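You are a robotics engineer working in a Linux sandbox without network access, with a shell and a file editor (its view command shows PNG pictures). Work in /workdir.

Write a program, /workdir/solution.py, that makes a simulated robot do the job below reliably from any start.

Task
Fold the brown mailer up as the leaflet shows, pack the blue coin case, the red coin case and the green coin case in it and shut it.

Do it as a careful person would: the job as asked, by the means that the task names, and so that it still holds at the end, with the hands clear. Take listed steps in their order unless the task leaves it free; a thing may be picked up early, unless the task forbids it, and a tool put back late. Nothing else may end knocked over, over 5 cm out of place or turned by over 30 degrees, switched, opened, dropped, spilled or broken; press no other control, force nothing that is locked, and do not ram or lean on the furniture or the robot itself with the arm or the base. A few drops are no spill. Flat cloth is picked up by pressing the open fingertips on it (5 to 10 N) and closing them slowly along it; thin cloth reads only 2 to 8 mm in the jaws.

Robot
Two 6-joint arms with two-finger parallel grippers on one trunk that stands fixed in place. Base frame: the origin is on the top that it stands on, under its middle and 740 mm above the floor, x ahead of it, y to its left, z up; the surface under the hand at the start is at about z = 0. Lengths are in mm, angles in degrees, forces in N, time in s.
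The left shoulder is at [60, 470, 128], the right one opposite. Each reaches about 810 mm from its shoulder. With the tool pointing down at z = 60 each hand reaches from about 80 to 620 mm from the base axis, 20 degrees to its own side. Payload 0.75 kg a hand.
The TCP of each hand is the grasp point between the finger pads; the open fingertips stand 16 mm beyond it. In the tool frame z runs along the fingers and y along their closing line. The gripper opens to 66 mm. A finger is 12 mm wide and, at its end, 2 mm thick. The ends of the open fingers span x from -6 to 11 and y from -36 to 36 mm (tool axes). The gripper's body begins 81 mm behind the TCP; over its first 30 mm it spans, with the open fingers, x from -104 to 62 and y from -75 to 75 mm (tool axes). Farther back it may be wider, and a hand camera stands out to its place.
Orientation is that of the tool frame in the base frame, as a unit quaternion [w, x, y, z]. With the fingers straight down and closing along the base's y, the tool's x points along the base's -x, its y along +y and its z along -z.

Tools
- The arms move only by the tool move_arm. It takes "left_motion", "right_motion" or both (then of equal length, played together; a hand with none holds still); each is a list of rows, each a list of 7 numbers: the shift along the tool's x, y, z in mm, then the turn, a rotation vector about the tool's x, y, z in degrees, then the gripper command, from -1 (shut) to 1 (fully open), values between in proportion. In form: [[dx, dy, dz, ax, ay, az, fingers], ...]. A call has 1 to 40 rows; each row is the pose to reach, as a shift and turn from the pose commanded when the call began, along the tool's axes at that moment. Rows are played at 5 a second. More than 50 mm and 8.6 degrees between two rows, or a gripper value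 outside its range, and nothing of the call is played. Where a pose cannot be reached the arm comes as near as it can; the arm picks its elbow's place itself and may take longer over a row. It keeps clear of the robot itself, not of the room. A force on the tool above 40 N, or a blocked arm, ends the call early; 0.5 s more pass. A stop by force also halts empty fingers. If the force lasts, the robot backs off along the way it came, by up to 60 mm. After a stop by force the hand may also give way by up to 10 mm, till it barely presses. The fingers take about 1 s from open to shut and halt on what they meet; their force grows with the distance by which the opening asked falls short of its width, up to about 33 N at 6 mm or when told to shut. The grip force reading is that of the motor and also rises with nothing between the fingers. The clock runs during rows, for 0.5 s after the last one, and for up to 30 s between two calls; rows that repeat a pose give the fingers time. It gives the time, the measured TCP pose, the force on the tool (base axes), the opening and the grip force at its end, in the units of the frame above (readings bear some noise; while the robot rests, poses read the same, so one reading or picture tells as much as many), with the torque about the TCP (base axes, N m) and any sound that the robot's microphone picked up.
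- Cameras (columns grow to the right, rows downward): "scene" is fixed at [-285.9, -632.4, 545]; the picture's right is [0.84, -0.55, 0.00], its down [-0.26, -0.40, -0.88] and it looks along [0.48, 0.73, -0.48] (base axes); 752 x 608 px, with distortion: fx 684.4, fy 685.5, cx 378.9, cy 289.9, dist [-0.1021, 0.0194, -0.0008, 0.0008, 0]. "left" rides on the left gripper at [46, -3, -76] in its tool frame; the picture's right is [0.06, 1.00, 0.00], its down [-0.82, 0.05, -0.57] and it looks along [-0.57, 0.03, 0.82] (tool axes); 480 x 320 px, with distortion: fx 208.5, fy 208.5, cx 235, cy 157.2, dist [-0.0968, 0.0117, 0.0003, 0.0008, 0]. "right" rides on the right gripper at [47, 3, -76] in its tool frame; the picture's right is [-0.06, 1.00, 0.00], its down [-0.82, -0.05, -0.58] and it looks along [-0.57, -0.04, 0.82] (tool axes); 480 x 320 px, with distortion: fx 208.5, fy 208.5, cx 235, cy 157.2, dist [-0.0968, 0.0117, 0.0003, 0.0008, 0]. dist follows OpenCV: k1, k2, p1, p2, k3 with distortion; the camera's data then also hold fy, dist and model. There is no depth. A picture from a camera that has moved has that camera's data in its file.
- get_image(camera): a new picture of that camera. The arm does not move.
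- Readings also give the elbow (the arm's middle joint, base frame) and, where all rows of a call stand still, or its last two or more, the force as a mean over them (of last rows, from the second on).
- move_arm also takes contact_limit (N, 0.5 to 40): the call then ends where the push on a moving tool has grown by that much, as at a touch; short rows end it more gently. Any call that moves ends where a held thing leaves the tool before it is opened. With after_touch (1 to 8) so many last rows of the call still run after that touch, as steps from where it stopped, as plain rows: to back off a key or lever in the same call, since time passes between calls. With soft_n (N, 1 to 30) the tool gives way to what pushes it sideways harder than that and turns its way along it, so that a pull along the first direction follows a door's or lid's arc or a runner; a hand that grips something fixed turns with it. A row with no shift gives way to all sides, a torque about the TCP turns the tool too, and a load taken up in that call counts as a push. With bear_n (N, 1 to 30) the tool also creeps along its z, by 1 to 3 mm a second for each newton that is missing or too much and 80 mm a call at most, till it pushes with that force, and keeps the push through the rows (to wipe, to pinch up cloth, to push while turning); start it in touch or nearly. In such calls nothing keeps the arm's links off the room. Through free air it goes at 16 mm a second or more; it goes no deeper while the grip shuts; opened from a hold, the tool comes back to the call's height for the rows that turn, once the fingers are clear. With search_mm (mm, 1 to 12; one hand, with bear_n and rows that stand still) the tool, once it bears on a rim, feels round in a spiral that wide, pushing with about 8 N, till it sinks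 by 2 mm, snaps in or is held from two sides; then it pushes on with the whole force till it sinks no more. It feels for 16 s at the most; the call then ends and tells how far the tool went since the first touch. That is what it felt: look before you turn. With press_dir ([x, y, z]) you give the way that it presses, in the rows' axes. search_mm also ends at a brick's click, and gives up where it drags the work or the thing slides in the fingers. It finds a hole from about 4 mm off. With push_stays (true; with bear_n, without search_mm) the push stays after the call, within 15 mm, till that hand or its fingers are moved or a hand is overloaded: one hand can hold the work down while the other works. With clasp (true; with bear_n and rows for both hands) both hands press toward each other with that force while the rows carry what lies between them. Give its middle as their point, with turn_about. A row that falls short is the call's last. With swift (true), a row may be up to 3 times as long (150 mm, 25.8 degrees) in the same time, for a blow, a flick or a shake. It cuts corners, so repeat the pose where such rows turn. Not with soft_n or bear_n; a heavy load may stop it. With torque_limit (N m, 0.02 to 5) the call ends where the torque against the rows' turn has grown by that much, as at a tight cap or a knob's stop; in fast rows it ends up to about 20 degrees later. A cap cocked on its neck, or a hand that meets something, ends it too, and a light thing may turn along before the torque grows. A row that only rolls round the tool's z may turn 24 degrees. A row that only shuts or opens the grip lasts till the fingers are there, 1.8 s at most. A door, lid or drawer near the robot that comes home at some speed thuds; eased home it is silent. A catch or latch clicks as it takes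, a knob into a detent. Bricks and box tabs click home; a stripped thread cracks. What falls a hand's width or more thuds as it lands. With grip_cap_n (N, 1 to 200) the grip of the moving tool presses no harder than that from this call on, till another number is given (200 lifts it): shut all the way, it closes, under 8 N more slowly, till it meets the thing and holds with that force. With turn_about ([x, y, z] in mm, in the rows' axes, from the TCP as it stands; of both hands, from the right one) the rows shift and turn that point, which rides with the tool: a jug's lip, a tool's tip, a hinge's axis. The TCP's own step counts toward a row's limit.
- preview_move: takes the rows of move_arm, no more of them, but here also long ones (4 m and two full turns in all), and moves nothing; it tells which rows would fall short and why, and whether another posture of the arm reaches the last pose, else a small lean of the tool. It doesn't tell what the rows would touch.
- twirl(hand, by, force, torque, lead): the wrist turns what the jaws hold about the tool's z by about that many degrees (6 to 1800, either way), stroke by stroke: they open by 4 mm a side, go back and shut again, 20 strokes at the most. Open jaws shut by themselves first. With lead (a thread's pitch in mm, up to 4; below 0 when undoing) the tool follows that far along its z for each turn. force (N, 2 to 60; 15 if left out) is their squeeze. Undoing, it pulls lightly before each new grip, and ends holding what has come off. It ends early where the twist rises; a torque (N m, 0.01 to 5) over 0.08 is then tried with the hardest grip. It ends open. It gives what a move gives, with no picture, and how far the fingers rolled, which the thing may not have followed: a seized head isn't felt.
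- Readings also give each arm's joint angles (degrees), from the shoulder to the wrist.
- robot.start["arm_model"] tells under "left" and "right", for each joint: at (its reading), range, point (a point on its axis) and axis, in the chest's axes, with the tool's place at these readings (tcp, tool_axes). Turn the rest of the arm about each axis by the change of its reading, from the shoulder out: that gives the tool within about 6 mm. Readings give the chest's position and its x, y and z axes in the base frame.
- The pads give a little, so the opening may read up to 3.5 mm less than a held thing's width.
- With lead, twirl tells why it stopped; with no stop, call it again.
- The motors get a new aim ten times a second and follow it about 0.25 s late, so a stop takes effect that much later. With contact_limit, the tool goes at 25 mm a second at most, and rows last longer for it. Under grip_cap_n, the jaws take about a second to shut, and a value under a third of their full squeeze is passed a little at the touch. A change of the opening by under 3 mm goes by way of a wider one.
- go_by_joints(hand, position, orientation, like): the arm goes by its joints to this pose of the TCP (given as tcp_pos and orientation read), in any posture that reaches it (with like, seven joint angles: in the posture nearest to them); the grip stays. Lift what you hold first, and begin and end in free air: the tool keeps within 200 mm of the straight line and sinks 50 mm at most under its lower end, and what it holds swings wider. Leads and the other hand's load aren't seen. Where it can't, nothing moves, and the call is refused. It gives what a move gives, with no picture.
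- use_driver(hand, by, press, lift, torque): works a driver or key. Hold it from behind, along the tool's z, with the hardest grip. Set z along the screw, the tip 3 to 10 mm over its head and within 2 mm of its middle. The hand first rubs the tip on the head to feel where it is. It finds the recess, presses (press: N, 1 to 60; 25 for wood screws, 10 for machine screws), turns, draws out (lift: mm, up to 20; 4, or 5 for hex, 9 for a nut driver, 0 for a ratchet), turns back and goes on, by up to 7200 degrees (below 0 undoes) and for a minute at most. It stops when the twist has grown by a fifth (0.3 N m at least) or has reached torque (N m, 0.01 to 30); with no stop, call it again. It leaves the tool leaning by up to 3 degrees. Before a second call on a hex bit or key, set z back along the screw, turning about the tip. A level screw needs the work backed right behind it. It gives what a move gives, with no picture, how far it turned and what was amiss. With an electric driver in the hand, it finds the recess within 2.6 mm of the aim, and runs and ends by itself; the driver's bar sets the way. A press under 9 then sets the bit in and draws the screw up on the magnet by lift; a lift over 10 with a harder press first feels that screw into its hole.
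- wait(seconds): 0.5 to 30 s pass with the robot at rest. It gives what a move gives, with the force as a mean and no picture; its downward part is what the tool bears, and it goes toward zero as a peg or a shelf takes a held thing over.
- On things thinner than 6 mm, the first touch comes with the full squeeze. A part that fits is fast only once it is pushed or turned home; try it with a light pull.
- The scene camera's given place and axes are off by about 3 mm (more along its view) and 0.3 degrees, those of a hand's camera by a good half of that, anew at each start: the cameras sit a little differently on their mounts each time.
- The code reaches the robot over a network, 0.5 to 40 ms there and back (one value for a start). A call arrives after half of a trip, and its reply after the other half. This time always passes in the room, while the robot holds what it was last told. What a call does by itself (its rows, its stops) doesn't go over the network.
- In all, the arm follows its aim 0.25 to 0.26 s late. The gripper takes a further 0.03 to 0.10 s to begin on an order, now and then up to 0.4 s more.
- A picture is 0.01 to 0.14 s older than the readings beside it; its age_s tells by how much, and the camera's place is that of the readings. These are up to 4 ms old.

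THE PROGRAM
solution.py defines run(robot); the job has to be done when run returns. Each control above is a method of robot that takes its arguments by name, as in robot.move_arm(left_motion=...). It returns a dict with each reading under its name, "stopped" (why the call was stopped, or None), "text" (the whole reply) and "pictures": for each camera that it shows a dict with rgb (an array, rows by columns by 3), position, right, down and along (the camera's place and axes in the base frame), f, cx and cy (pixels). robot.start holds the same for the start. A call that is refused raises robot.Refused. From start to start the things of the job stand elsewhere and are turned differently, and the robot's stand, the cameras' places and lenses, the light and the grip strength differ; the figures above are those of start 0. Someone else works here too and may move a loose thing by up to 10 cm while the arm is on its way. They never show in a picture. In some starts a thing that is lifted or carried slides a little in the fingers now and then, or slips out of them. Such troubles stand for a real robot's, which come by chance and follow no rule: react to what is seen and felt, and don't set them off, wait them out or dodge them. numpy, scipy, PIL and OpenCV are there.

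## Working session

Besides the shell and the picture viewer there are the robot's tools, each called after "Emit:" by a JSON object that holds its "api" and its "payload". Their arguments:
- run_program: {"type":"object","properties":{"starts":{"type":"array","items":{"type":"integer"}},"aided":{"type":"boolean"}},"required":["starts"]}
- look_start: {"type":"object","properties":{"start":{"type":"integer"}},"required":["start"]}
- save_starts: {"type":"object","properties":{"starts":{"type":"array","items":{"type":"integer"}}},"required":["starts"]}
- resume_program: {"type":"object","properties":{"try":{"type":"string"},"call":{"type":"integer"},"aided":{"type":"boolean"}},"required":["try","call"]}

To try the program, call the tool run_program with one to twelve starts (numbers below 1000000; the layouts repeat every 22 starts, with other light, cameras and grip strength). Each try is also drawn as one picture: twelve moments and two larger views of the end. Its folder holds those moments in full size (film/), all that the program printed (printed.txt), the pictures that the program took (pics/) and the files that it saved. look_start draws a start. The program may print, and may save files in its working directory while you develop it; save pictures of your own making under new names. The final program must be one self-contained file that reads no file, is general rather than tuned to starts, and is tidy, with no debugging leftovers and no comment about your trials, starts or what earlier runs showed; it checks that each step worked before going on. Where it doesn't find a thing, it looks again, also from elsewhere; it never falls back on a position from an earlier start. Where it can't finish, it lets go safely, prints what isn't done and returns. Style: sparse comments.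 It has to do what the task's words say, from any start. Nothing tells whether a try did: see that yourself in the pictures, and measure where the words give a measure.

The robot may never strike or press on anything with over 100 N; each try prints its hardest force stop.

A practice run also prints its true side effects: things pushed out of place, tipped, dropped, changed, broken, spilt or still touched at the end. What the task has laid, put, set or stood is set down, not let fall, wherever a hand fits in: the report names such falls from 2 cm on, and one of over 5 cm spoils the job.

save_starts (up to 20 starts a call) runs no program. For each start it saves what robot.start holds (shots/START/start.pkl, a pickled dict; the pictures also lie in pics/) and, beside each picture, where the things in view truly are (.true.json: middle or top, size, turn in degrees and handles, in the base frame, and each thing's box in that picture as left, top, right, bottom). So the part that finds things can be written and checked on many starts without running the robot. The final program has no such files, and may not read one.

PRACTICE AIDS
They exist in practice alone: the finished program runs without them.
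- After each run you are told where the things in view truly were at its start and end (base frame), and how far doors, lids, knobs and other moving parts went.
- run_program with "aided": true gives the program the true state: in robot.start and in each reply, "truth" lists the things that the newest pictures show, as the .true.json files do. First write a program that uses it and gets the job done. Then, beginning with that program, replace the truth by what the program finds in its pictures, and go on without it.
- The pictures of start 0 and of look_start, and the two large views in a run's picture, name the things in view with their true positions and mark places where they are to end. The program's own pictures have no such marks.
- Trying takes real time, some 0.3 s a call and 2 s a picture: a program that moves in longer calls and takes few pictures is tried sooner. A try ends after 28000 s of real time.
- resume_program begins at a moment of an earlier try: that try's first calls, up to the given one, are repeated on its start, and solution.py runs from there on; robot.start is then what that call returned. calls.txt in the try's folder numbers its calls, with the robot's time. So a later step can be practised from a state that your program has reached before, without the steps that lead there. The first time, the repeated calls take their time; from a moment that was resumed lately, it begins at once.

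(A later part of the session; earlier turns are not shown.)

Emit:
{"api": "run_program", "payload": {"starts": [1,7,5,24,25,31,33,38], "aided": true}}

```text
start 1: the program ran to its end; ended at 511 s after 349 calls; force stops 0; side effects: none; picture: runs/053_start1/film.png
truly, at the start (base frame, mm): brown mailer middle [56.0, 194.0, 2.0], turned -108.0 degrees; blue coin case middle [169.0, -271.0, 12.0], turned 46.0 degrees; red coin case middle [111.0, -208.0, 12.0], turned 38.0 degrees; green coin case middle [54.0, -146.0, 12.0], turned 49.0 degrees; brown mailer tuck flap middle [290.0, 117.0, 2.0], turned to -0.0 degrees (shut 90.0, open 0.0); brown tray middle [460.0, -180.0, 15.0], turned -90.0 degrees; red cloth middle [432.0, 180.0, 10.0], its own corners [[387.0, 373.0, 1.0], [374.0, -13.0, 1.0], [503.0, -13.0, 1.0], [478.0, 375.0, 2.0]], 41% lying open; brown mailer lid middle [215.0, 142.0, 2.0], turned to -0.0 degrees (shut 90.0, open 0.0); brown mailer left lid wing middle [248.0, 240.0, 2.0], turned to 0.0 degrees (shut 90.0, open 0.0); brown mailer right lid wing middle [184.0, 43.0, 2.0], turned to 0.0 degrees (shut 90.0, open 0.0); ring light middle [465.0, -430.0, 126.0], turned -90.0 degrees; brown mailer back wall middle [136.0, 168.0, 2.0], turned to -0.0 degrees (shut 90.0, open 0.0); leaflet middle [631.0, 162.0, 133.0], turned -88.0 degrees; brown mailer left back ear middle [170.0, 277.0, 2.0], turned to 0.0 degrees (shut 90.0, open 0.0); yellow plug middle [248.0, -406.0, 6.0], turned 0.0 degrees; brown mailer right back ear middle [99.0, 59.0, 2.0], turned to 0.0 degrees (shut 90.0, open 0.0)
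truly, at the end (base frame, mm): brown mailer middle [200.0, 120.0, 2.0], turned -109.0 degrees; brown mailer back wall middle [254.0, 102.0, 31.0], turned to 88.4 degrees (shut 90.0, open 0.0); brown mailer lid middle [203.0, 119.0, 58.0], turned to 93.1 degrees (shut 90.0, open 0.0); brown mailer right back ear middle [201.0, 25.0, 30.0], turned to 89.5 degrees (shut 90.0, open 0.0); brown mailer tuck flap middle [152.0, 137.0, 31.0], turned to 86.0 degrees (shut 90.0, open 0.0); brown mailer right lid wing middle [177.0, 45.0, 37.0], turned to 98.3 degrees (shut 90.0, open 0.0); brown mailer front wall middle [147.0, 139.0, 30.0], turned to 87.1 degrees (shut 90.0, open 0.0); brown mailer right wall top middle [171.0, 35.0, 60.0], turned to 79.5 degrees (shut 90.0, open 0.0); brown mailer right inner wall middle [172.0, 39.0, 32.0], turned to 99.7 degrees (shut 90.0, open 0.0); brown mailer right outer wall middle [170.0, 32.0, 31.0], turned to 89.6 degrees (shut 90.0, open 0.0); brown mailer left wall top middle [230.0, 206.0, 60.0], turned to 80.5 degrees (shut 90.0, open 0.0); brown mailer right front ear middle [140.0, 46.0, 30.0], turned to 89.5 degrees (shut 90.0, open 0.0); brown mailer left inner wall middle [229.0, 202.0, 32.0], turned to 98.7 degrees (shut 90.0, open 0.0); brown mailer left outer wall middle [231.0, 209.0, 31.0], turned to 89.6 degrees (shut 90.0, open 0.0); red cloth middle [432.0, 180.0, 10.0], its own corners [[387.0, 373.0, 1.0], [374.0, -13.0, 1.0], [503.0, -13.0, 1.0], [478.0, 375.0, 2.0]], 41% lying open; brown tray middle [460.0, -180.0, 15.0], turned -90.0 degrees
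truly, parts that move: brown mailer tuck flap turns from 90 (shut) to 0 (open) degrees: -0 at the start, -0 to 104.9 on the way, 86 at the end; brown mailer lid turns from 90 (shut) to 0 (open) degrees: -0 at the start, -0.1 to 93.1 on the way, 93.1 at the end; brown mailer left lid wing turns from 90 (shut) to 0 (open) degrees: 0 at the start, -0.1 to 171.1 on the way, 99.1 at the end; brown mailer right lid wing turns from 90 (shut) to 0 (open) degrees: 0 at the start, -0.1 to 170.6 on the way, 98.3 at the end; brown mailer back wall turns from 90 (shut) to 0 (open) degrees: -0 at the start, -0 to 148.2 on the way, 88.4 at the end; brown mailer left back ear turns from 90 (shut) to 0 (open) degrees: 0 at the start, -11.5 to 153.5 on the way, 89.6 at the end; brown mailer right back ear turns from 90 (shut) to 0 (open) degrees: 0 at the start, -27.8 to 151.6 on the way, 89.5 at the end; brown mailer right inner wall turns from 90 (shut) to 0 (open) degrees: 0 at the start, 0 to 119.3 on the way, 99.7 at the end

start 7: the program ran to its end; ended at 558 s after 399 calls; force stops 0; side effects: none; picture: runs/053_start7/film.png
truly, at the start (base frame, mm): brown mailer middle [127.0, 150.0, 2.0], turned -85.0 degrees; blue coin case middle [214.0, -195.0, 12.0], turned 118.0 degrees; brown mailer inside top [131.0, 151.0, 3.0], turned -85.0 degrees; red coin case middle [137.0, -232.0, 12.0], turned 110.0 degrees; green coin case middle [60.0, -268.0, 12.0], turned 121.0 degrees; brown mailer right lid wing middle [305.0, 63.0, 2.0], turned to -0.0 degrees (shut 90.0, open 0.0); brown mailer right back ear middle [221.0, 44.0, 2.0], turned to -0.0 degrees (shut 90.0, open 0.0); brown tray middle [460.0, -230.0, 15.0], turned -90.0 degrees;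 brown mailer right wall top middle [142.0, -4.0, 2.0], turned to -0.0 degrees (shut 90.0, open 0.0); brown mailer right outer wall middle [139.0, 28.0, 2.0], turned to 0.0 degrees (shut 90.0, open 0.0); brown mailer right inner wall middle [145.0, -35.0, 2.0], turned to -0.0 degrees (shut 90.0, open 0.0); brown mailer lid middle [294.0, 166.0, 2.0], turned to 0.4 degrees (shut 90.0, open 0.0); brown mailer back wall middle [212.0, 158.0, 2.0], turned to 0.2 degrees (shut 90.0, open 0.0); red cloth middle [432.0, 130.0, 10.0], its own corners [[385.0, 322.0, 1.0], [374.0, -63.0, 1.0], [503.0, -63.0, 1.0], [478.0, 325.0, 2.0]], 41% lying open; brown mailer tuck flap middle [373.0, 173.0, 3.0], turned to 0.1 degrees (shut 90.0, open 0.0); grey goods tray middle [137.0, -232.0, 6.0], turned 115.0 degrees
truly, at the end (base frame, mm): brown mailer back wall middle [258.0, 109.0, 31.0], turned to 89.6 degrees (shut 90.0, open 0.0); brown mailer lid middle [208.0, 128.0, 60.0], turned to 90.2 degrees (shut 90.0, open 0.0); brown mailer tuck flap middle [157.0, 146.0, 34.0], turned to 88.6 degrees (shut 90.0, open 0.0); brown mailer front wall middle [151.0, 148.0, 30.0], turned to 84.6 degrees (shut 90.0, open 0.0); brown mailer right wall top middle [176.0, 43.0, 60.0], turned to 80.7 degrees (shut 90.0, open 0.0); brown mailer right lid wing middle [180.0, 54.0, 39.0], turned to 98.8 degrees (shut 90.0, open 0.0); brown mailer right inner wall middle [177.0, 47.0, 32.0], turned to 98.5 degrees (shut 90.0, open 0.0); brown mailer right outer wall middle [174.0, 40.0, 31.0], turned to 89.6 degrees (shut 90.0, open 0.0); brown mailer left wall top middle [236.0, 213.0, 60.0], turned to 81.6 degrees (shut 90.0, open 0.0); brown mailer right front ear middle [144.0, 55.0, 31.0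], turned to 89.5 degrees (shut 90.0, open 0.0); brown mailer left inner wall middle [235.0, 210.0, 32.0], turned to 97.6 degrees (shut 90.0, open 0.0); red cloth middle [437.0, 129.0, 8.0], its own corners [[360.0, 316.0, 5.0], [371.0, -46.0, 1.0], [498.0, -65.0, 1.0], [487.0, 320.0, 2.0]], 49% lying open; brown mailer left outer wall middle [237.0, 216.0, 31.0], turned to 89.6 degrees (shut 90.0, open 0.0); leaflet middle [629.0, 137.0, 133.0], turned -90.0 degrees; brown tray middle [460.0, -230.0, 15.0], turned -90.0 degrees; grey goods tray middle [137.0, -232.0, 6.0], turned 115.0 degrees
truly, parts that move: brown mailer right lid wing turns from 90 (shut) to 0 (open) degrees: -0 at the start, -0.3 to 170.1 on the way, 98.8 at the end; brown mailer right back ear turns from 90 (shut) to 0 (open) degrees: -0 at the start, -28.2 to 152.6 on the way, 89.5 at the end; brown mailer right wall top turns from 90 (shut) to 0 (open) degrees: -0 at the start, -0.2 to 92.3 on the way, 80.7 at the end; brown mailer right outer wall turns from 90 (shut) to 0 (open) degrees: 0 at the start, -0.8 to 90.5 on the way, 89.6 at the end; brown mailer right inner wall turns from 90 (shut) to 0 (open) degrees: -0 at the start, -0.1 to 119.4 on the way, 98.5 at the end; brown mailer lid turns from 90 (shut) to 0 (open) degrees: 0.4 at the start, 0.1 to 90.2 on the way, 90.2 at the end; brown mailer back wall turns from 90 (shut) to 0 (open) degrees: 0.2 at the start, 0 to 148.3 on the way, 89.6 at the end; brown mailer tuck flap turns from 90 (shut) to 0 (open) degrees: 0.1 at the start, -0.8 to 105.7 on the way, 88.6 at the end

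start 5: the program ran to its end; ended at 182 s after 136 calls; force stops 3, the hardest at 40 N; side effects: none; picture: runs/053_start5/film.png
truly, at the start (base frame, mm): brown mailer middle [126.0, 250.0, 2.0], turned -86.0 degrees; blue coin case middle [68.0, -147.0, 12.0], turned -85.0 degrees; red coin case middle [153.0, -144.0, 12.0], turned -93.0 degrees; green coin case middle [238.0, -141.0, 12.0], turned -82.0 degrees; brown mailer tuck flap middle [372.0, 268.0, 3.0], turned to 0.1 degrees (shut 90.0, open 0.0); full nickel tube middle [415.0, 463.0, 42.0], turned 90.0 degrees; brown mailer right lid wing middle [301.0, 159.0, 2.0], turned to -0.0 degrees (shut 90.0, open 0.0); brown mailer left lid wing middle [286.0, 365.0, 2.0], turned to -0.0 degrees (shut 90.0, open 0.0); brown mailer lid middle [293.0, 262.0, 2.0], turned to 0.3 degrees (shut 90.0, open 0.0); brown tray middle [460.0, -180.0, 15.0], turned -90.0 degrees; red cloth middle [432.0, 180.0, 10.0], its own corners [[387.0, 373.0, 1.0], [374.0, -12.0, 1.0], [503.0, -13.0, 1.0], [478.0, 375.0, 2.0]], 41% lying open; white push cap middle [350.0, 463.0, 7.0], turned 90.0 degrees; brown mailer right back ear middle [217.0, 142.0, 2.0], turned to -0.0 degrees (shut 90.0, open 0.0); full nickel tube middle [415.0, 525.0, 42.0], turned 90.0 degrees; brown mailer right inner wall middle [139.0, 64.0, 2.0], turned to -0.0 degrees (shut 90.0, open 0.0); grey goods tray middle [153.0, -144.0, 6.0], turned -88.0 degrees
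truly, at the end (base frame, mm): brown mailer middle [66.0, 266.0, 2.0], turned -94.0 degrees; blue coin case middle [68.0, -147.0, 12.0], turned -85.0 degrees; brown mailer inside top [70.0, 266.0, 3.0], turned -94.0 degrees; red coin case middle [153.0, -144.0, 12.0], turned -93.0 degrees; green coin case middle [238.0, -141.0, 12.0], turned -82.0 degrees; grey goods tray middle [153.0, -144.0, 6.0], turned -88.0 degrees; brown mailer front wall middle [-18.0, 271.0, 2.0], turned to 0.4 degrees (shut 90.0, open 0.0); brown tray middle [460.0, -180.0, 15.0], turned -90.0 degrees; brown mailer back wall middle [150.0, 261.0, 2.0], turned to 0.0 degrees (shut 90.0, open 0.0); brown mailer right outer wall middle [58.0, 144.0, 2.0], turned to 0.2 degrees (shut 90.0, open 0.0); brown mailer right front ear middle [-24.0, 157.0, 2.0], turned to 0.4 degrees (shut 90.0, open 0.0); brown mailer left front ear middle [-10.0, 385.0, 2.0], turned to 0.5 degrees (shut 90.0, open 0.0); brown mailer left outer wall middle [73.0, 388.0, 2.0], turned to 0.1 degrees (shut 90.0, open 0.0); brown mailer right wall top middle [56.0, 111.0, 2.0], turned to -0.2 degrees (shut 90.0, open 0.0); brown mailer right back ear middle [142.0, 147.0, 2.0], turned to 0.6 degrees (shut 90.0, open 0.0); brown mailer left back ear middle [156.0, 375.0, 2.0], turned to 0.5 degrees (shut 90.0, open 0.0)
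truly, parts that move: brown mailer tuck flap turns from 90 (shut) to 0 (open) degrees: 0.1 at the start, -1 to 0.4 on the way, 0.4 at the end; brown mailer right lid wing turns from 90 (shut) to 0 (open) degrees: -0 at the start, -0 to 0.1 on the way, 0.1 at the end; brown mailer left lid wing turns from 90 (shut) to 0 (open) degrees: -0 at the start, -0 to -0 on the way, 0 at the end; brown mailer lid turns from 90 (shut) to 0 (open) degrees: 0.3 at the start, -0.1 to 0.6 on the way, -0 at the end; brown mailer right back ear turns from 90 (shut) to 0 (open) degrees: -0 at the start, -0 to 0.6 on the way, 0.6 at the end; brown mailer right inner wall turns from 90 (shut) to 0 (open) degrees: -0 at the start, -0.1 to -0 on the way, -0.1 at the end; brown mailer right wall top turns from 90 (shut) to 0 (open) degrees: -0 at the start, -0.2 to -0 on the way, -0.2 at the end; brown mailer right outer wall turns from 90 (shut) to 0 (open) degrees: 0 at the start, 0 to 0.4 on the way, 0.2 at the end
Letting go: the mailer has shifted.
Letting go: stopped in row 3 (left hand): the force on the tool passed its limit at 40 N (the readings are from after the stop); the commanded pose is now the measured one.
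Letting go: stopped in row 4 (left hand): the force on the tool passed its limit at 40 N (the readings are from after the stop); the commanded pose is now the measured one.
Letting go: stopped in row 3 (left hand): the force on the tool passed its limit at 40 N (the readings are from after the stop); the commanded pose is now the measured one.
GAVE UP front_wall

start 24: the program ran to its end; ended at 554 s after 385 calls; force stops 0; side effects: none; picture: runs/053_start24/film.png
truly, at the start (base frame, mm): brown mailer middle [107.0, 254.0, 2.0], turned -64.0 degrees; blue coin case middle [60.0, -152.0, 12.0], turned -82.0 degrees; brown mailer inside top [111.0, 256.0, 3.0], turned -64.0 degrees; red coin case middle [145.0, -145.0, 12.0], turned -90.0 degrees; green coin case middle [230.0, -137.0, 12.0], turned -79.0 degrees; brown mailer right inner wall middle [188.0, 86.0, 2.0], turned to 0.0 degrees (shut 90.0, open 0.0); brown mailer right wall top middle [175.0, 115.0, 2.0], turned to 0.0 degrees (shut 90.0, open 0.0); brown mailer right outer wall middle [160.0, 144.0, 2.0], turned to -0.0 degrees (shut 90.0, open 0.0); brown mailer right back ear middle [232.0, 187.0, 2.0], turned to 0.0 degrees (shut 90.0, open 0.0); grey goods tray middle [145.0, -145.0, 6.0], turned -85.0 degrees; brown tray middle [460.0, -130.0, 15.0], turned -90.0 degrees; brown mailer right lid wing middle [303.0, 234.0, 2.0], turned to 0.0 degrees (shut 90.0, open 0.0); brown mailer lid middle [258.0, 327.0, 2.0], turned to -0.0 degrees (shut 90.0, open 0.0); brown mailer tuck flap middle [329.0, 362.0, 2.0], turned to -0.0 degrees (shut 90.0, open 0.0); red cloth middle [432.0, 230.0, 10.0], its own corners [[387.0, 423.0, 1.0], [374.0, 38.0, 1.0], [503.0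, 37.0, 1.0], [478.0, 425.0, 2.0]], 41% lying open; brown mailer back wall middle [183.0, 291.0, 2.0], turned to -0.0 degrees (shut 90.0, open 0.0)
truly, at the end (base frame, mm): brown mailer middle [206.0, 131.0, 2.0], turned -110.0 degrees; brown mailer back wall middle [257.0, 113.0, 31.0], turned to 91.3 degrees (shut 90.0, open 0.0); brown mailer lid middle [206.0, 131.0, 57.0], turned to 91.1 degrees (shut 90.0, open 0.0); brown mailer right wall top middle [175.0, 46.0, 60.0], turned to 80.3 degrees (shut 90.0, open 0.0); brown mailer front wall middle [151.0, 151.0, 30.0], turned to 85.3 degrees (shut 90.0, open 0.0); brown mailer tuck flap middle [156.0, 149.0, 29.0], turned to 88.3 degrees (shut 90.0, open 0.0); brown mailer right lid wing middle [179.0, 57.0, 36.0], turned to 99.1 degrees (shut 90.0, open 0.0); brown mailer right inner wall middle [176.0, 50.0, 32.0], turned to 98.8 degrees (shut 90.0, open 0.0); brown mailer right outer wall middle [174.0, 43.0, 31.0], turned to 89.6 degrees (shut 90.0, open 0.0); brown mailer left wall top middle [236.0, 216.0, 60.0], turned to 84.3 degrees (shut 90.0, open 0.0); brown mailer right front ear middle [144.0, 58.0, 31.0], turned to 89.6 degrees (shut 90.0, open 0.0); brown mailer left inner wall middle [235.0, 213.0, 32.0], turned to 95.0 degrees (shut 90.0, open 0.0); brown mailer left outer wall middle [237.0, 219.0, 31.0], turned to 89.5 degrees (shut 90.0, open 0.0); red cloth middle [432.0, 230.0, 10.0], its own corners [[387.0, 423.0, 1.0], [374.0, 38.0, 1.0], [503.0, 37.0, 1.0], [478.0, 425.0, 2.0]], 41% lying open; brown tray middle [460.0, -130.0, 15.0], turned -90.0 degrees; grey goods tray middle [145.0, -145.0, 6.0], turned -85.0 degrees
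truly, parts that move: brown mailer right inner wall turns from 90 (shut) to 0 (open) degrees: 0 at the start, 0 to 118.9 on the way, 98.8 at the end; brown mailer right wall top turns from 90 (shut) to 0 (open) degrees: 0 at the start, 0 to 92.5 on the way, 80.3 at the end; brown mailer right outer wall turns from 90 (shut) to 0 (open) degrees: -0 at the start, -1.7 to 90.6 on the way, 89.6 at the end; brown mailer right back ear turns from 90 (shut) to 0 (open) degrees: 0 at the start, -27.8 to 149.2 on the way, 89.5 at the end; brown mailer right lid wing turns from 90 (shut) to 0 (open) degrees: 0 at the start, 0 to 171.1 on the way, 99.1 at the end; brown mailer lid turns from 90 (shut) to 0 (open) degrees: -0 at the start, -0.1 to 91.1 on the way, 91.1 at the end; brown mailer tuck flap turns from 90 (shut) to 0 (open) degrees: -0 at the start, -0 to 116.3 on the way, 88.3 at the end; brown mailer back wall turns from 90 (shut) to 0 (open) degrees: -0 at the start, -0 to 148 on the way, 91.3 at the end
Letting go: the tabs did not click in.

start 25: the program ran to its end; ended at 412 s after 324 calls; force stops 0; side effects: none; picture: runs/053_start25/film.png
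truly, at the start (base frame, mm): brown mailer middle [122.0, 155.0, 2.0], turned -79.0 degrees; blue coin case middle [20.0, -146.0, 12.0], turned -98.0 degrees; brown mailer inside top [126.0, 156.0, 3.0], turned -79.0 degrees; red coin case middle [104.0, -162.0, 12.0], turned -106.0 degrees; green coin case middle [187.0, -178.0, 12.0], turned -95.0 degrees; brown mailer tuck flap middle [364.0, 204.0, 3.0], turned to 0.2 degrees (shut 90.0, open 0.0); red cloth middle [430.0, 131.0, 10.0], its own corners [[372.0, 320.0, 1.0], [375.0, -61.0, 1.0], [502.0, -63.0, 1.0], [478.0, 325.0, 2.0]], 42% lying open; brown mailer lid middle [287.0, 188.0, 2.0], turned to 0.6 degrees (shut 90.0, open 0.0); brown mailer right lid wing middle [308.0, 87.0, 2.0], turned to -0.0 degrees (shut 90.0, open 0.0); brown mailer left lid wing middle [267.0, 289.0, 2.0], turned to -0.0 degrees (shut 90.0, open 0.0); brown mailer back wall middle [205.0, 172.0, 2.0], turned to -0.0 degrees (shut 90.0, open 0.0); leaflet middle [624.0, 130.0, 133.0], turned -87.0 degrees; brown mailer right back ear middle [227.0, 59.0, 2.0], turned to 0.0 degrees (shut 90.0, open 0.0); full nickel tube middle [415.0, 413.0, 42.0], turned 90.0 degrees; brown mailer left back ear middle [181.0, 283.0, 2.0], turned to 0.0 degrees (shut 90.0, open 0.0); white push cap middle [350.0, 413.0, 7.0], turned 90.0 degrees
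truly, at the end (base frame, mm): brown mailer middle [141.0, 125.0, 2.0], turned -29.0 degrees; blue coin case middle [20.0, -146.0, 12.0], turned -98.0 degrees; brown mailer inside top [143.0, 129.0, 3.0], turned -29.0 degrees; red coin case middle [104.0, -162.0, 12.0], turned -106.0 degrees; green coin case middle [187.0, -178.0, 12.0], turned -95.0 degrees; brown mailer left lid wing middle [78.0, 224.0, 114.0], turned to -0.0 degrees (shut 90.0, open 0.0); brown mailer tuck flap middle [165.0, 168.0, 192.0], turned to 1.1 degrees (shut 90.0, open 0.0); grey goods tray middle [104.0, -162.0, 6.0], turned -101.0 degrees; brown mailer lid middle [168.0, 174.0, 113.0], turned to 8.7 degrees (shut 90.0, open 0.0); brown mailer right wall top middle [219.0, 81.0, 60.0], turned to 78.5 degrees (shut 90.0, open 0.0); brown mailer left wall top middle [62.0, 170.0, 60.0], turned to 80.5 degrees (shut 90.0, open 0.0); brown mailer right outer wall middle [222.0, 79.0, 31.0], turned to 89.6 degrees (shut 90.0, open 0.0); brown mailer right inner wall middle [216.0, 83.0, 32.0], turned to 100.6 degrees (shut 90.0, open 0.0); brown mailer right lid wing middle [258.0, 123.0, 114.0], turned to -0.0 degrees (shut 90.0, open 0.0); brown mailer left outer wall middle [59.0, 171.0, 31.0], turned to 89.6 degrees (shut 90.0, open 0.0); brown mailer left inner wall middle [66.0, 168.0, 32.0], turned to 98.7 degrees (shut 90.0, open 0.0)
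truly, parts that move: brown mailer tuck flap turns from 90 (shut) to 0 (open) degrees: 0.2 at the start, -1.1 to 3 on the way, 1.1 at the end; brown mailer lid turns from 90 (shut) to 0 (open) degrees: 0.6 at the start, -0.1 to 21.6 on the way, 8.7 at the end; brown mailer right lid wing turns from 90 (shut) to 0 (open) degrees: -0 at the start, -0 to 0.3 on the way, -0 at the end; brown mailer left lid wing turns from 90 (shut) to 0 (open) degrees: -0 at the start, -0 to 0.5 on the way, -0 at the end; brown mailer back wall turns from 90 (shut) to 0 (open) degrees: -0 at the start, -0 to 148.5 on the way, 85.8 at the end; brown mailer right back ear turns from 90 (shut) to 0 (open) degrees: 0 at the start, -29 to 156.6 on the way, 89.5 at the end; brown mailer left back ear turns from 90 (shut) to 0 (open) degrees: 0 at the start, -12.4 to 165.6 on the way, 89.5 at the end; brown mailer right inner wall turns from 90 (shut) to 0 (open) degrees: -0 at the start, -0 to 119.1 on the way, 100.6 at the end
Letting go: the right arm cannot reach [ 225. -110.  100.   73.   -4.  -14.].
Letting go: the right arm cannot reach [ 225. -110.  100.   72.   -5.  -14.].
Letting go: the right arm cannot reach [ 225. -110.  100.   72.   -4.  -14.].
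Letting go: the right arm cannot reach [ 225. -110.  100.   71.   -5.  -14.].
GAVE UP blue_coin_case

start 31: the program ran to its end; ended at 532 s after 368 calls; force stops 0; side effects: none; picture: runs/053_start31/film.png
truly, at the start (base frame, mm): brown mailer middle [106.0, 166.0, 2.0], turned -75.0 degrees; blue coin case middle [59.0, -151.0, 12.0], turned -88.0 degrees; red coin case middle [144.0, -153.0, 12.0], turned -96.0 degrees; green coin case middle [229.0, -154.0, 12.0], turned -85.0 degrees; brown mailer right lid wing middle [294.0, 109.0, 2.0], turned to 0.0 degrees (shut 90.0, open 0.0); red cloth middle [432.0, 130.0, 10.0], its own corners [[387.0, 323.0, 1.0], [374.0, -63.0, 1.0], [503.0, -63.0, 1.0], [478.0, 325.0, 2.0]], 41% lying open; brown tray middle [460.0, -230.0, 15.0], turned -90.0 degrees; brown mailer tuck flap middle [344.0, 228.0, 2.0], turned to -0.0 degrees (shut 90.0, open 0.0); brown mailer lid middle [268.0, 208.0, 2.0], turned to -0.0 degrees (shut 90.0, open 0.0); brown mailer right back ear middle [215.0, 76.0, 2.0], turned to 0.0 degrees (shut 90.0, open 0.0); grey goods tray middle [144.0, -153.0, 6.0], turned -91.0 degrees; brown mailer back wall middle [188.0, 187.0, 2.0], turned to -0.0 degrees (shut 90.0, open 0.0); brown mailer right inner wall middle [152.0, -14.0, 2.0], turned to 0.0 degrees (shut 90.0, open 0.0); brown mailer right wall top middle [144.0, 16.0, 2.0], turned to 0.0 degrees (shut 90.0, open 0.0); brown mailer left lid wing middle [243.0, 308.0, 2.0], turned to 0.0 degrees (shut 90.0, open 0.0); brown mailer right outer wall middle [136.0, 48.0, 2.0], turned to -0.0 degrees (shut 90.0, open 0.0)
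truly, at the end (base frame, mm): brown mailer middle [201.0, 123.0, 2.0], turned -109.0 degrees; brown mailer back wall middle [254.0, 104.0, 31.0], turned to 88.7 degrees (shut 90.0, open 0.0); brown mailer lid middle [203.0, 122.0, 60.0], turned to 90.9 degrees (shut 90.0, open 0.0); brown mailer right back ear middle [201.0, 27.0, 30.0], turned to 89.5 degrees (shut 90.0, open 0.0); brown mailer tuck flap middle [152.0, 139.0, 35.0], turned to 87.9 degrees (shut 90.0, open 0.0); brown mailer front wall middle [146.0, 141.0, 30.0], turned to 86.0 degrees (shut 90.0, open 0.0); brown mailer right lid wing middle [177.0, 47.0, 39.0], turned to 98.8 degrees (shut 90.0, open 0.0); brown mailer right wall top middle [171.0, 37.0, 60.0], turned to 78.5 degrees (shut 90.0, open 0.0); brown mailer right inner wall middle [172.0, 41.0, 32.0], turned to 100.6 degrees (shut 90.0, open 0.0); brown mailer left wall top middle [230.0, 208.0, 60.0], turned to 81.6 degrees (shut 90.0, open 0.0); brown mailer right outer wall middle [170.0, 34.0, 31.0], turned to 89.6 degrees (shut 90.0, open 0.0); brown mailer right front ear middle [140.0, 48.0, 31.0], turned to 89.5 degrees (shut 90.0, open 0.0); brown mailer left inner wall middle [229.0, 204.0, 32.0], turned to 97.7 degrees (shut 90.0, open 0.0); brown mailer left outer wall middle [231.0, 211.0, 31.0], turned to 89.6 degrees (shut 90.0, open 0.0); red cloth middle [446.0, 130.0, 10.0], its own corners [[407.0, 314.0, 1.0], [368.0, -49.0, 1.0], [502.0, -63.0, 1.0], [492.0, 323.0, 2.0]], 37% lying open; grey goods tray middle [144.0, -153.0, 6.0], turned -91.0 degrees
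truly, parts that move: brown mailer right lid wing turns from 90 (shut) to 0 (open) degrees: 0 at the start, 0 to 172 on the way, 98.8 at the end; brown mailer tuck flap turns from 90 (shut) to 0 (open) degrees: -0 at the start, -0 to 110.7 on the way, 87.9 at the end; brown mailer lid turns from 90 (shut) to 0 (open) degrees: -0 at the start, -0.1 to 90.9 on the way, 90.9 at the end; brown mailer right back ear turns from 90 (shut) to 0 (open) degrees: 0 at the start, -27.2 to 154.1 on the way, 89.5 at the end; brown mailer back wall turns from 90 (shut) to 0 (open) degrees: -0 at the start, -0 to 147.5 on the way, 88.7 at the end; brown mailer right inner wall turns from 90 (shut) to 0 (open) degrees: 0 at the start, 0 to 118.7 on the way, 100.6 at the end; brown mailer right wall top turns from 90 (shut) to 0 (open) degrees: 0 at the start, 0 to 92.2 on the way, 78.5 at the end; brown mailer left lid wing turns from 90 (shut) to 0 (open) degrees: 0 at the start, 0 to 170.8 on the way, 98.9 at the end

start 33: the program ran to its end; ended at 513 s after 352 calls; force stops 0; side effects: none; picture: runs/053_start33/film.png
truly, at the start (base frame, mm): brown mailer middle [106.0, 201.0, 2.0], turned -98.0 degrees; blue coin case middle [196.0, -172.0, 12.0], turned 132.0 degrees; red coin case middle [129.0, -225.0, 12.0], turned 124.0 degrees; green coin case middle [63.0, -278.0, 12.0], turned 135.0 degrees; brown mailer tuck flap middle [351.0, 168.0, 2.0], turned to -0.0 degrees (shut 90.0, open 0.0); red cloth middle [432.0, 130.0, 10.0], its own corners [[387.0, 323.0, 1.0], [374.0, -63.0, 1.0], [503.0, -63.0, 1.0], [478.0, 325.0, 2.0]], 41% lying open; brown mailer right lid wing middle [259.0, 76.0, 2.0], turned to 0.0 degrees (shut 90.0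, open 0.0); brown mailer lid middle [272.0, 178.0, 2.0], turned to -0.0 degrees (shut 90.0, open 0.0); brown mailer right back ear middle [173.0, 76.0, 2.0], turned to 0.0 degrees (shut 90.0, open 0.0); brown mailer back wall middle [190.0, 189.0, 2.0], turned to -0.0 degrees (shut 90.0, open 0.0); brown mailer left lid wing middle [287.0, 281.0, 2.0], turned to 0.0 degrees (shut 90.0, open 0.0); leaflet middle [623.0, 136.0, 133.0], turned -86.0 degrees; brown tray middle [460.0, -230.0, 15.0], turned -90.0 degrees; brown mailer left back ear middle [204.0, 303.0, 2.0], turned to 0.0 degrees (shut 90.0, open 0.0); brown mailer right outer wall middle [90.0, 79.0, 2.0], turned to -0.0 degrees (shut 90.0, open 0.0); brown mailer right wall top middle [85.0, 47.0, 2.0], turned to 0.0 degrees (shut 90.0, open 0.0)
truly, at the end (base frame, mm): brown mailer middle [204.0, 130.0, 2.0], turned -107.0 degrees; brown mailer back wall middle [256.0, 113.0, 31.0], turned to 90.1 degrees (shut 90.0, open 0.0); brown mailer lid middle [205.0, 129.0, 59.0], turned to 90.8 degrees (shut 90.0, open 0.0); brown mailer tuck flap middle [153.0, 145.0, 32.0], turned to 88.4 degrees (shut 90.0, open 0.0); brown mailer front wall middle [149.0, 146.0, 30.0], turned to 86.6 degrees (shut 90.0, open 0.0); brown mailer right wall top middle [177.0, 43.0, 60.0], turned to 81.5 degrees (shut 90.0, open 0.0); brown mailer right lid wing middle [181.0, 54.0, 38.0], turned to 99.0 degrees (shut 90.0, open 0.0); brown mailer right inner wall middle [178.0, 47.0, 32.0], turned to 97.7 degrees (shut 90.0, open 0.0); brown mailer right outer wall middle [176.0, 40.0, 31.0], turned to 89.6 degrees (shut 90.0, open 0.0); brown mailer left wall top middle [230.0, 216.0, 60.0], turned to 82.3 degrees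 (shut 90.0, open 0.0); brown mailer right front ear middle [146.0, 53.0, 31.0], turned to 89.5 degrees (shut 90.0, open 0.0); brown mailer left inner wall middle [229.0, 212.0, 32.0], turned to 96.9 degrees (shut 90.0, open 0.0); brown mailer left outer wall middle [231.0, 219.0, 31.0], turned to 89.6 degrees (shut 90.0, open 0.0); red cloth middle [445.0, 127.0, 11.0], its own corners [[358.0, 268.0, 2.0], [367.0, -51.0, 1.0], [502.0, -64.0, 1.0], [484.0, 324.0, 2.0]], 38% lying open; leaflet middle [623.0, 136.0, 133.0], turned -86.0 degrees; brown tray middle [460.0, -230.0, 15.0], turned -90.0 degrees
truly, parts that move: brown mailer tuck flap turns from 90 (shut) to 0 (open) degrees: -0 at the start, -0.2 to 113.3 on the way, 88.4 at the end; brown mailer right lid wing turns from 90 (shut) to 0 (open) degrees: 0 at the start, 0 to 170.6 on the way, 99 at the end; brown mailer lid turns from 90 (shut) to 0 (open) degrees: -0 at the start, -0 to 90.9 on the way, 90.8 at the end; brown mailer right back ear turns from 90 (shut) to 0 (open) degrees: 0 at the start, -27.8 to 152.9 on the way, 89.5 at the end; brown mailer back wall turns from 90 (shut) to 0 (open) degrees: -0 at the start, -0 to 148.2 on the way, 90.1 at the end; brown mailer left lid wing turns from 90 (shut) to 0 (open) degrees: 0 at the start, 0 to 172 on the way, 99.6 at the end; brown mailer left back ear turns from 90 (shut) to 0 (open) degrees: 0 at the start, -11.4 to 157.5 on the way, 89.5 at the end; brown mailer right outer wall turns from 90 (shut) to 0 (open) degrees: -0 at the start, -0.1 to 90.6 on the way, 89.6 at the end

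start 38: the program ran to its end; ended at 473 s after 359 calls; force stops 0; side effects: none; picture: runs/053_start38/film.png
truly, at the start (base frame, mm): brown mailer middle [129.0, 183.0, 2.0], turned -99.0 degrees; blue coin case middle [196.0, -314.0, 12.0], turned 24.0 degrees; red coin case middle [166.0, -235.0, 12.0], turned 16.0 degrees; green coin case middle [135.0, -155.0, 12.0], turned 27.0 degrees; brown mailer right lid wing middle [280.0, 55.0, 2.0], turned to -0.0 degrees (shut 90.0, open 0.0); brown mailer tuck flap middle [373.0, 146.0, 3.0], turned to 0.1 degrees (shut 90.0, open 0.0); red cloth middle [431.0, 130.0, 10.0], its own corners [[387.0, 323.0, 1.0], [374.0, -62.0, 1.0], [503.0, -63.0, 1.0], [478.0, 325.0, 2.0]], 41% lying open; brown mailer lid middle [295.0, 158.0, 2.0], turned to 0.4 degrees (shut 90.0, open 0.0); brown mailer right back ear middle [194.0, 57.0, 2.0], turned to -0.0 degrees (shut 90.0, open 0.0); brown mailer back wall middle [213.0, 170.0, 2.0], turned to 0.2 degrees (shut 90.0, open 0.0); brown mailer left lid wing middle [311.0, 260.0, 2.0], turned to -0.0 degrees (shut 90.0, open 0.0); leaflet middle [619.0, 125.0, 133.0], turned -93.0 degrees; brown mailer right outer wall middle [111.0, 62.0, 2.0], turned to 0.0 degrees (shut 90.0, open 0.0); grey goods tray middle [166.0, -235.0, 6.0], turned 21.0 degrees; brown mailer right wall top middle [106.0, 30.0, 2.0], turned to -0.0 degrees (shut 90.0, open 0.0); brown mailer right inner wall middle [101.0, -2.0, 2.0], turned to -0.0 degrees (shut 90.0, open 0.0)
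truly, at the end (base frame, mm): brown mailer middle [144.0, 127.0, 2.0], turned -29.0 degrees; blue coin case middle [121.0, 141.0, 11.0], turned -119.0 degrees; brown mailer inside top [146.0, 130.0, 3.0], turned -29.0 degrees; red coin case middle [166.0, -235.0, 12.0], turned 16.0 degrees; green coin case middle [135.0, -156.0, 12.0], turned 27.0 degrees; brown mailer left lid wing middle [80.0, 225.0, 114.0], turned to -0.0 degrees (shut 90.0, open 0.0); brown mailer tuck flap middle [167.0, 168.0, 192.0], turned to 1.2 degrees (shut 90.0, open 0.0); grey goods tray middle [166.0, -235.0, 6.0], turned 21.0 degrees; brown mailer lid middle [171.0, 175.0, 113.0], turned to 8.7 degrees (shut 90.0, open 0.0); brown mailer left wall top middle [65.0, 170.0, 60.0], turned to 80.8 degrees (shut 90.0, open 0.0); brown mailer left back ear middle [81.0, 199.0, 31.0], turned to 89.5 degrees (shut 90.0, open 0.0); brown mailer left outer wall middle [62.0, 172.0, 31.0], turned to 89.6 degrees (shut 90.0, open 0.0); brown mailer left inner wall middle [69.0, 169.0, 32.0], turned to 98.4 degrees (shut 90.0, open 0.0); brown mailer back wall middle [172.0, 177.0, 31.0], turned to 86.2 degrees (shut 90.0, open 0.0); brown mailer right lid wing middle [261.0, 125.0, 114.0], turned to -0.0 degrees (shut 90.0, open 0.0); brown mailer front wall middle [117.0, 77.0, 30.0], turned to 87.0 degrees (shut 90.0, open 0.0)
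truly, parts that move: brown mailer right lid wing turns from 90 (shut) to 0 (open) degrees: -0 at the start, -0 to 0.1 on the way, -0 at the end; brown mailer tuck flap turns from 90 (shut) to 0 (open) degrees: 0.1 at the start, -1.6 to 3 on the way, 1.2 at the end; brown mailer lid turns from 90 (shut) to 0 (open) degrees: 0.4 at the start, 0.1 to 21.4 on the way, 8.7 at the end; brown mailer right back ear turns from 90 (shut) to 0 (open) degrees: -0 at the start, -29.9 to 156.4 on the way, 89.5 at the end; brown mailer back wall turns from 90 (shut) to 0 (open) degrees: 0.2 at the start, 0 to 148.8 on the way, 86.2 at the end; brown mailer left lid wing turns from 90 (shut) to 0 (open) degrees: -0 at the start, -0 to 0.1 on the way, -0 at the end; brown mailer right outer wall turns from 90 (shut) to 0 (open) degrees: 0 at the start, -0.3 to 90.6 on the way, 89.6 at the end; brown mailer right wall top turns from 90 (shut) to 0 (open) degrees: -0 at the start, -0.2 to 91.1 on the way, 79.7 at the end
Letting go: the mailer has shifted.
Letting go: the blue coin case is not in the box.
Letting go: the right arm cannot reach [149.  85.  84. -35. -12.   9.].
Letting go: the right arm cannot reach [136. 116.  81. -27. -13.   7.].
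Letting go: the right arm cannot reach [136. 116.  81. -27. -13.   7.].
ERROR too many troubles
```

```bash
cd /workdir; echo "## 5"; sed -n 8,36p runs/053_start5/notes.txt | cut -c1-170; echo "## 38"; grep -B3 -A2 "has shifted" runs/053_start38/notes.txt | cut -c1-170;  grep -A14 "== blue" runs/053_start38/notes.txt | cut -c1-170; echo "## 24"; grep -B5 -A10 TROUBLE runs/053_start24/notes.txt | cut -c1-200
```

```text
## 5
[14] free_of_cloth [125 247 5] d[-0.7 -3.2 0.7] q=184/0.63 
      touch left -0.9 -2.5 [-2.4  0.3  9.4]
      touch right 3.4 2.0 [ 0.9 11.1 10.1]
[33]   cloth 208 [346. 329.   3.]
      touch left 0.4 -1.0 [ 0.8 -1.7  8.6]
[44]   cloth 146 [355. 218.   3.]
      touch left 0.2 -1.0 [-0.1 -1.9  9.5]
[55]   cloth 38 [358. 284.   3.]
== front_wall 57 75.5 249
      weak (171, np.float64(0.28395309017077763))
[61] lay_out<front_wall [74 255 -2] d[-1.2 -3.8 0.5] q=396/0.58  47 -16 40 42 -46 49 44 -20 43 -16 47 41 45 -34 -37
TROUBLE Stuck('the mailer has shifted') front_wall:982 lay_out:954 look:799
[64] trouble [74 255 -2] d[-1.2 -3.8 0.5] | l miss[0.2 1.5 0.2] F[0 0 4] g66.0 | r miss[-0.2 -0.7 0.2] F[3 6 0] g63.5
[74] find_box [75 258 -2] d[0.5 -1.3 0.9] q=184/0.62  20 -7 -4 -19 18 20 22 -8 -8 -4 27 -7 26 -0 -1
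[77] lay_out<front_wall [74 255 -2] d[-0.6 -3.8 0.7] q=168/0.63 
      touch left 2.1 2.0 [ 0.9 -0.3  7.8]
   # 82 stops so far: 1, the hardest at 40 N
   # 82 stopped in row 3 (left hand): the force on the tool passed its limit at 40 N (the readings are from after the stop); the commanded pose is now the measured one
TROUBLE Stuck('stopped in row 3 (left hand): the force on the tool passed its limit at 40 N (the readings are from after the stop); the commanded pose is now the measured
[85] trouble [74 255 -2] d[3.4 0.2 0.7] | l miss[0 0 0] F[-1 -9 0] g0.0 | r miss[-1 -1.9 1.2] F[0 1 -1] g63.5
   # 86 stops so far: 1, the hardest at 40 N
   # 87 stops so far: 1, the hardest at 40 N
   # 88 stops so far: 1, the hardest at 40 N
   # 89 stops so far: 1, the hardest at 40 N
   # 90 stops so far: 1, the hardest at 40 N
   # 91 stops so far: 1, the hardest at 40 N
   # 92 stops so far: 1, the hardest at 40 N
   # 93 stops so far: 1, the hardest at 40 N
   # 94 stops so far: 1, the hardest at 40 N
## 38
== front_wall 42 59.7 194
      weak (177, np.float64(0.28323130344449965))
[46] lay_out<front_wall [83 182 -7] d[3.2 3 -0.5] q=458/0.65  75 -5 -25 -1 71 76 73 71 -21 69 73 72 -40 -39 -40
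TROUBLE Stuck('the mailer has shifted') front_wall:982 lay_out:954 look:799
[49] trouble [83 182 -7] d[3.2 3 -0.5] | l miss[-0 0.8 -1 ] F[-0 -6 1] g65.5 | r miss[-1 -1 0.5] F[3 5 0] g65.6
[59] find_box [83 183 -7] d[3.3 3.6 -0.4] front=0!10 q=177/0.66  23 -6 24 18 -16 30 -3 -3 -1 -9 29 -4 1 -4 29
== blue_coin_case 261 358.5 881
[267] to_packing<pack [149 126 60] d[5.4 -1 -0.6] Rtop=80!82 q=214/0.68 
[271]   case blue [ 195. -315.   25.] ([196.0, -314.0, 12.0], 24.0)
[273]   case blue [ 194.5 -316.    24. ] ([196.0, -314.0, 12.0], 24.0) 0.88 0.39
[277] over box [149 126 60] d[5.4 -1 -0.6] blue[-3 28 83 -1 1] | r miss[0.3 0.7 0.4] F[-12 -5 -2] g45.0
      slid -2.8 0.82 45.0
[283] look_inside<pack [149 127 61] d[4.9 -0.5 -0.4] blue[1 27 11 0 0] Lbe=90 Rtop=80!82 | l miss[0.7 -0.3 4.2] F[-1 -0 0] g63.8 q=137/0.70 
      inside {'blue': (7, array([-15.,  21.])), 'red': (0, ''), 'green': (0, '')}
TROUBLE Stuck('the blue coin case is not in the box') <lambda>:1526 pack:1361
[287] trouble [149 127 61] d[4.9 -0.5 -0.4] | l miss[0.8 -0.2 4.3] F[-1 -1 -0] g63.8 | r miss[-1.7 0 0.6] F[12 3 1] g66.1
[297] find_box [149 127 60] d[5.3 -0.3 -0.6] Rtop=80!82 q=117/0.69  24 15 22 -4 19
[301]   case blue None ([121.0, 141.0, 11.0], -119.0)
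[304]   case blue None ([121.0, 141.0, 11.0], -119.0)
[307]   case blue [118.  165.5 145. ] ([121.0, 141.0, 11.0], -119.0)
TROUBLE Stuck('the right arm cannot reach [149.  85.  84. -35. -12.   9.]') <lambda>:1526 pack:1347 pick:1330 travel:638 travel:670 play:674 commands:626 solve:595
## 24
[149] flap up [146 173 49] | l miss[1.2 0.3 0.7] F[5 6 9] g1.7 | r miss[-1 0.2 1.3] F[-11 -4 0] g30.3
[151] rolled [146 173 49] d[-4.5 -4.4 0.3] Rbe=91 Rinner=12 Router=91 Rtop=63 | l miss[0.9 0.1 0.7] F[5 6 8] g1.7 | r miss[-0.5 -2 1.4] F[8 2 0] g28.2
[154] half down [146 173 49] d[-4.5 -4.4 0.3] Rbe=89 Rinner=38 Rtop=92 | l miss[0.7 -0.3 0.5] F[3 3 8] g1.7 | r miss[-0.4 0.4 1.8] F[-10 -5 1] g41.7
[157] squeezed [146 173 49] d[-4.5 -3.4 0.3] back=85 Rinner=112 Rtop=68 | l miss[0.6 -0.7 0.5] F[3 4 8] g1.7 | r miss[0.2 0.3 8.5] F[6 4 3] g9.8
[164] rocked [146 173 49] d[-4.5 -4.4 0.3] Rinner=103 Rtop=78 | l miss[0.6 -1.1 0.5] F[5 5 8] g1.8 | r miss[2.2 0.9 5.9] F[-11 -9 7] g11.4
TROUBLE Stuck('the tabs did not click in') right_wall:1266 side_wall:1257
[167] trouble [146 173 49] d[-4.5 -4.4 0.3] | l miss[0.6 -1.1 0.5] F[5 5 8] g1.8 | r miss[2.2 0.9 5.9] F[-11 -9 7] g11.4
[177] find_box [148 173 50] d[-1.7 -4.4 1 ] Rbe=90!86 q=174/0.72  38 12 36 30 -4 33 16 30 -10 -6 30 11 30 -10 23
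[182] hold_front<hold_for_right_side<right_wall [146 173 50] d[-3.7 -4.1 1.1] lid=9!11 Rbe=90!86 q=119/0.72 
[188] hold_for_right_side<right_wall [146 173 50] d[-4.5 -3.5 1.2] lid=8!11 Rfe=90 q=97/0.65 
[192] squeezed [146 173 50] d[-4.5 -4.5 1.2] Rinner=105 Rtop=75 | l miss[1.6 0.5 0.4] F[-5 -2 2] g1.7 | r miss[-0.2 0.2 -3.6] F[-10 -7 2] g10.1
[199] rocked [146 173 50] d[-5.5 -4.5 1.2] tilt 1 | l miss[2.7 1.4 0.9] F[-2 2 5] g1.7 | r miss[-0.5 1.4 -1.3] F[-12 -9 3] g11.0
[203] check<side_wall<right_wall [147 174 50] d[-5.2 -5.2 0.6] tilt 1 lid=8!11 Rinner=103 Rtop=76!81 q=83/0.71  18 12 3
== left_back_ear 203 282.1 552
[208] take_side<hold_for_left_side<left_back_ear [147 174 50] d[-5 -5.2 0.9] lid=8!11 Rtop=76!81 q=96/0.72 
[212] take_side<hold_for_left_side<left_back_ear [146 174 50] d[-4.7 -5.6 0.8] Rinner=104!100 Rtop=76!80 q=35/0.74 
```

```bash
cd /workdir && for s in 1 7 24 31 33; do echo "## $s"; grep -E "lower_lid|entered|lowered|check<shut|check<wing" runs/053_start$s/notes.txt | sed -E 's/ \| .*q=/ q=/; s/ \| .*//; s/ [LR](inner|top|be|fe)=[0-9!]*//g; s/\[[0-9]+ [0-9]+ -?[0-9]+\]//; s/d\[[^]]*\]//' | cut -c1-130;  grep -E "slid|inside" runs/053_start$s/notes.txt | tr -d '\n' | sed -E 's/array//g; s/ +/ /g' | cut -c1-420; echo; done
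```

```text
## 1
[292] check<wing<left_wing   back=88 Lwing=99 lid=6!8 q=168/0.69  34 29 28
[310] check<wing<right_wing   Rwing=98 q=176/0.74  40 34 36
[332] lower_lid<shut_lid   q=143/0.69 
[335] lower_lid<shut_lid   lid=62 tuck=101 q=182/0.72 
[337] entered   lid=74 tuck=105
[339] lowered   lid=81 tuck=96
[349] check<shut_lid   Lwing=99!95 Rwing=98!95 tuck=86!92 q=228/0.75  57 40 28
 slid -4.1 0.82 44.8[242] look_inside<pack [136 127 61] d[-7.1 0.9 0.1] blue[3 24 11 -1 0] | l miss[1.3 -1.6 4.5] F[-1 -0 0] g63.8 q=132/0.70 inside {'blue': (194, ([-3., 15.])), 'red': (4, ([-10., 29.])), 'green': (0, '')} slid -5.2 0.78 42.7[258] look_inside<pack [136 127 61] d[-7.4 1.2 0.1] blue[3 30 11 -2 0] red[ 3 -29 11 -1 0] | l miss[1.7 -1.3 5.5] F[-0 -0 0] g63.8 q=134/0.70 inside {'blue': (178, ([-3., 18.]))

## 7
[342] check<wing<left_wing   back=89 Lwing=100 lid=6!9 q=172/0.72  36 29 28
[360] check<wing<right_wing   Rwing=99 q=177/0.69  33 29 28
[382] lower_lid<shut_lid   q=146/0.71 
[385] lower_lid<shut_lid   lid=58 tuck=105 q=189/0.70 
[387] entered   lid=63
[389] lowered   lid=75 tuck=98
[399] check<shut_lid   Lwing=99!95 Rwing=99!95 q=225/0.72  50 33 25
 slid -3.5 0.8 45.1[293] look_inside<pack [146 126 61] d[-2.4 -2 0.5] blue[2 24 11 0 0] Rinner=100!98 Rtop=79!82 q=151/0.70 inside {'blue': (124, ([-0., 14.])), 'red': (1, ([-26., 22.])), 'green': (0, '')} slid -2.4 0.74 42.8[308] look_inside<pack [144 127 61] d[-3.6 -1.5 0.4] blue[3 29 11 -3 0] Rinner=100!98 Rtop=79!82 red[ 1 -29 11 0 0] q=151/0.73 inside {'blue': (114, ([ 9., 20.])), 'red': (158, ([ -9., -33.])), '

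## 24
[328] check<wing<left_wing   back=89 Lwing=100 lid=6!8 q=172/0.67  32 29 28
[346] check<wing<right_wing   back=91 lid=6 Rwing=99 q=164/0.68  29 26 26
[368] lower_lid<shut_lid   q=141/0.70 
[371] lower_lid<shut_lid   lid=45!49 tuck=111!98 q=181/0.63 
[373] entered   lid=57 tuck=116
[375] lowered   lid=73 tuck=108
[385] check<shut_lid   Lwing=99!95 Rwing=99!95 tuck=88!91 q=222/0.73  50 34 29
 slid 2.1 0.7 46.3[279] look_inside<pack [148 129 61] d[-1.9 -4.3 0.9] blue[-1 28 11 -6 0] Rinner=105!98 Rtop=74!82 | l miss[0.6 -0.9 5 ] F[-2 -1 0] g65.9 q=108/0.70 inside {'blue': (85, ([-22., 19.])), 'red': (3, ([-21., 33.])), 'green': (0, '')} slid -5.8 0.72 42.8[294] look_inside<pack [148 129 61] d[-2.4 -4 0.9] Rbe=90!92 Rinner=105!99 Rtop=74!81 red[ 1 -29 11 -1 0] | l miss[0.8 -0.8 5.4] F[0 -0 -0] g65.9 q=110/0

## 31
[311] check<wing<left_wing   back=88 Lwing=99 lid=6 q=172/0.67  31 28 26
[329] check<wing<right_wing   lid=6 Rwing=99 q=177/0.72  38 34 36
[351] lower_lid<shut_lid   q=135/0.67 
[354] lower_lid<shut_lid   lid=57 tuck=102 q=166/0.70 
[356] entered   lid=61 tuck=111
[358] lowered   lid=77 tuck=100
[368] check<shut_lid   Lwing=99!95 Rwing=99!95 tuck=88!91 q=200/0.74  48 33 25
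 slid 1.3 0.78 47.4[262] look_inside<pack [143 127 60] d[-1.1 0.5 0.3] blue[ 3 26 11 -10 0] Rinner=101!97 Rtop=78!83 | l miss[0.8 -1.2 4.6] F[-2 -0 0] g64.0 q=135/0.70 inside {'blue': (100, ([ 1., 18.])), 'red': (1, ([-16., 26.])), 'green': (0, '')} slid -3.7 0.61 42.9[277] look_inside<pack [143 128 60] d[-1.5 0.6 0.2] blue[ 3 29 11 -10 0] Rinner=101!97 Rtop=78!83 red[ 3 -28 11 0 0] | l miss[1.6 -1.5 5.3] F[-0 -0 0] 

## 33
[295] check<wing<left_wing   back=89!86 Lwing=100 lid=6 q=164/0.67  29 27 28
[313] check<wing<right_wing   lid=6 Rwing=99 q=170/0.69  33 30 30
[335] lower_lid<shut_lid   q=139/0.71 
[338] lower_lid<shut_lid   lid=56 tuck=102 q=187/0.68 
[340] entered   lid=60 tuck=113
[342] lowered   lid=76 tuck=102
[352] check<shut_lid   Lwing=100!95 Rwing=99!95 q=202/0.75  50 34 28
 slid -1.1 0.63 45.3[246] look_inside<pack [149 126 61] d[-0.2 -2.8 -1.3] blue[1 28 11 0 0] Rbe=90!93 Rinner=99!96 Rtop=80!84 q=141/0.68 inside {'blue': (86, ([-4., 15.])), 'red': (2, ([-20., 25.])), 'green': (0, '')} slid -3.0 0.7 42.8[261] look_inside<pack [148 126 61] d[-0.9 -2.8 -1.4] blue[2 33 11 -3 0] lid=9!11 Rbe=90!94 Rinner=99!96 Rtop=80!84 red[ 2 -26 11 0 0] | l miss[0.3 -0.9 4.1] F[-1 0 -1] g66.0 q=135/0.7
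```

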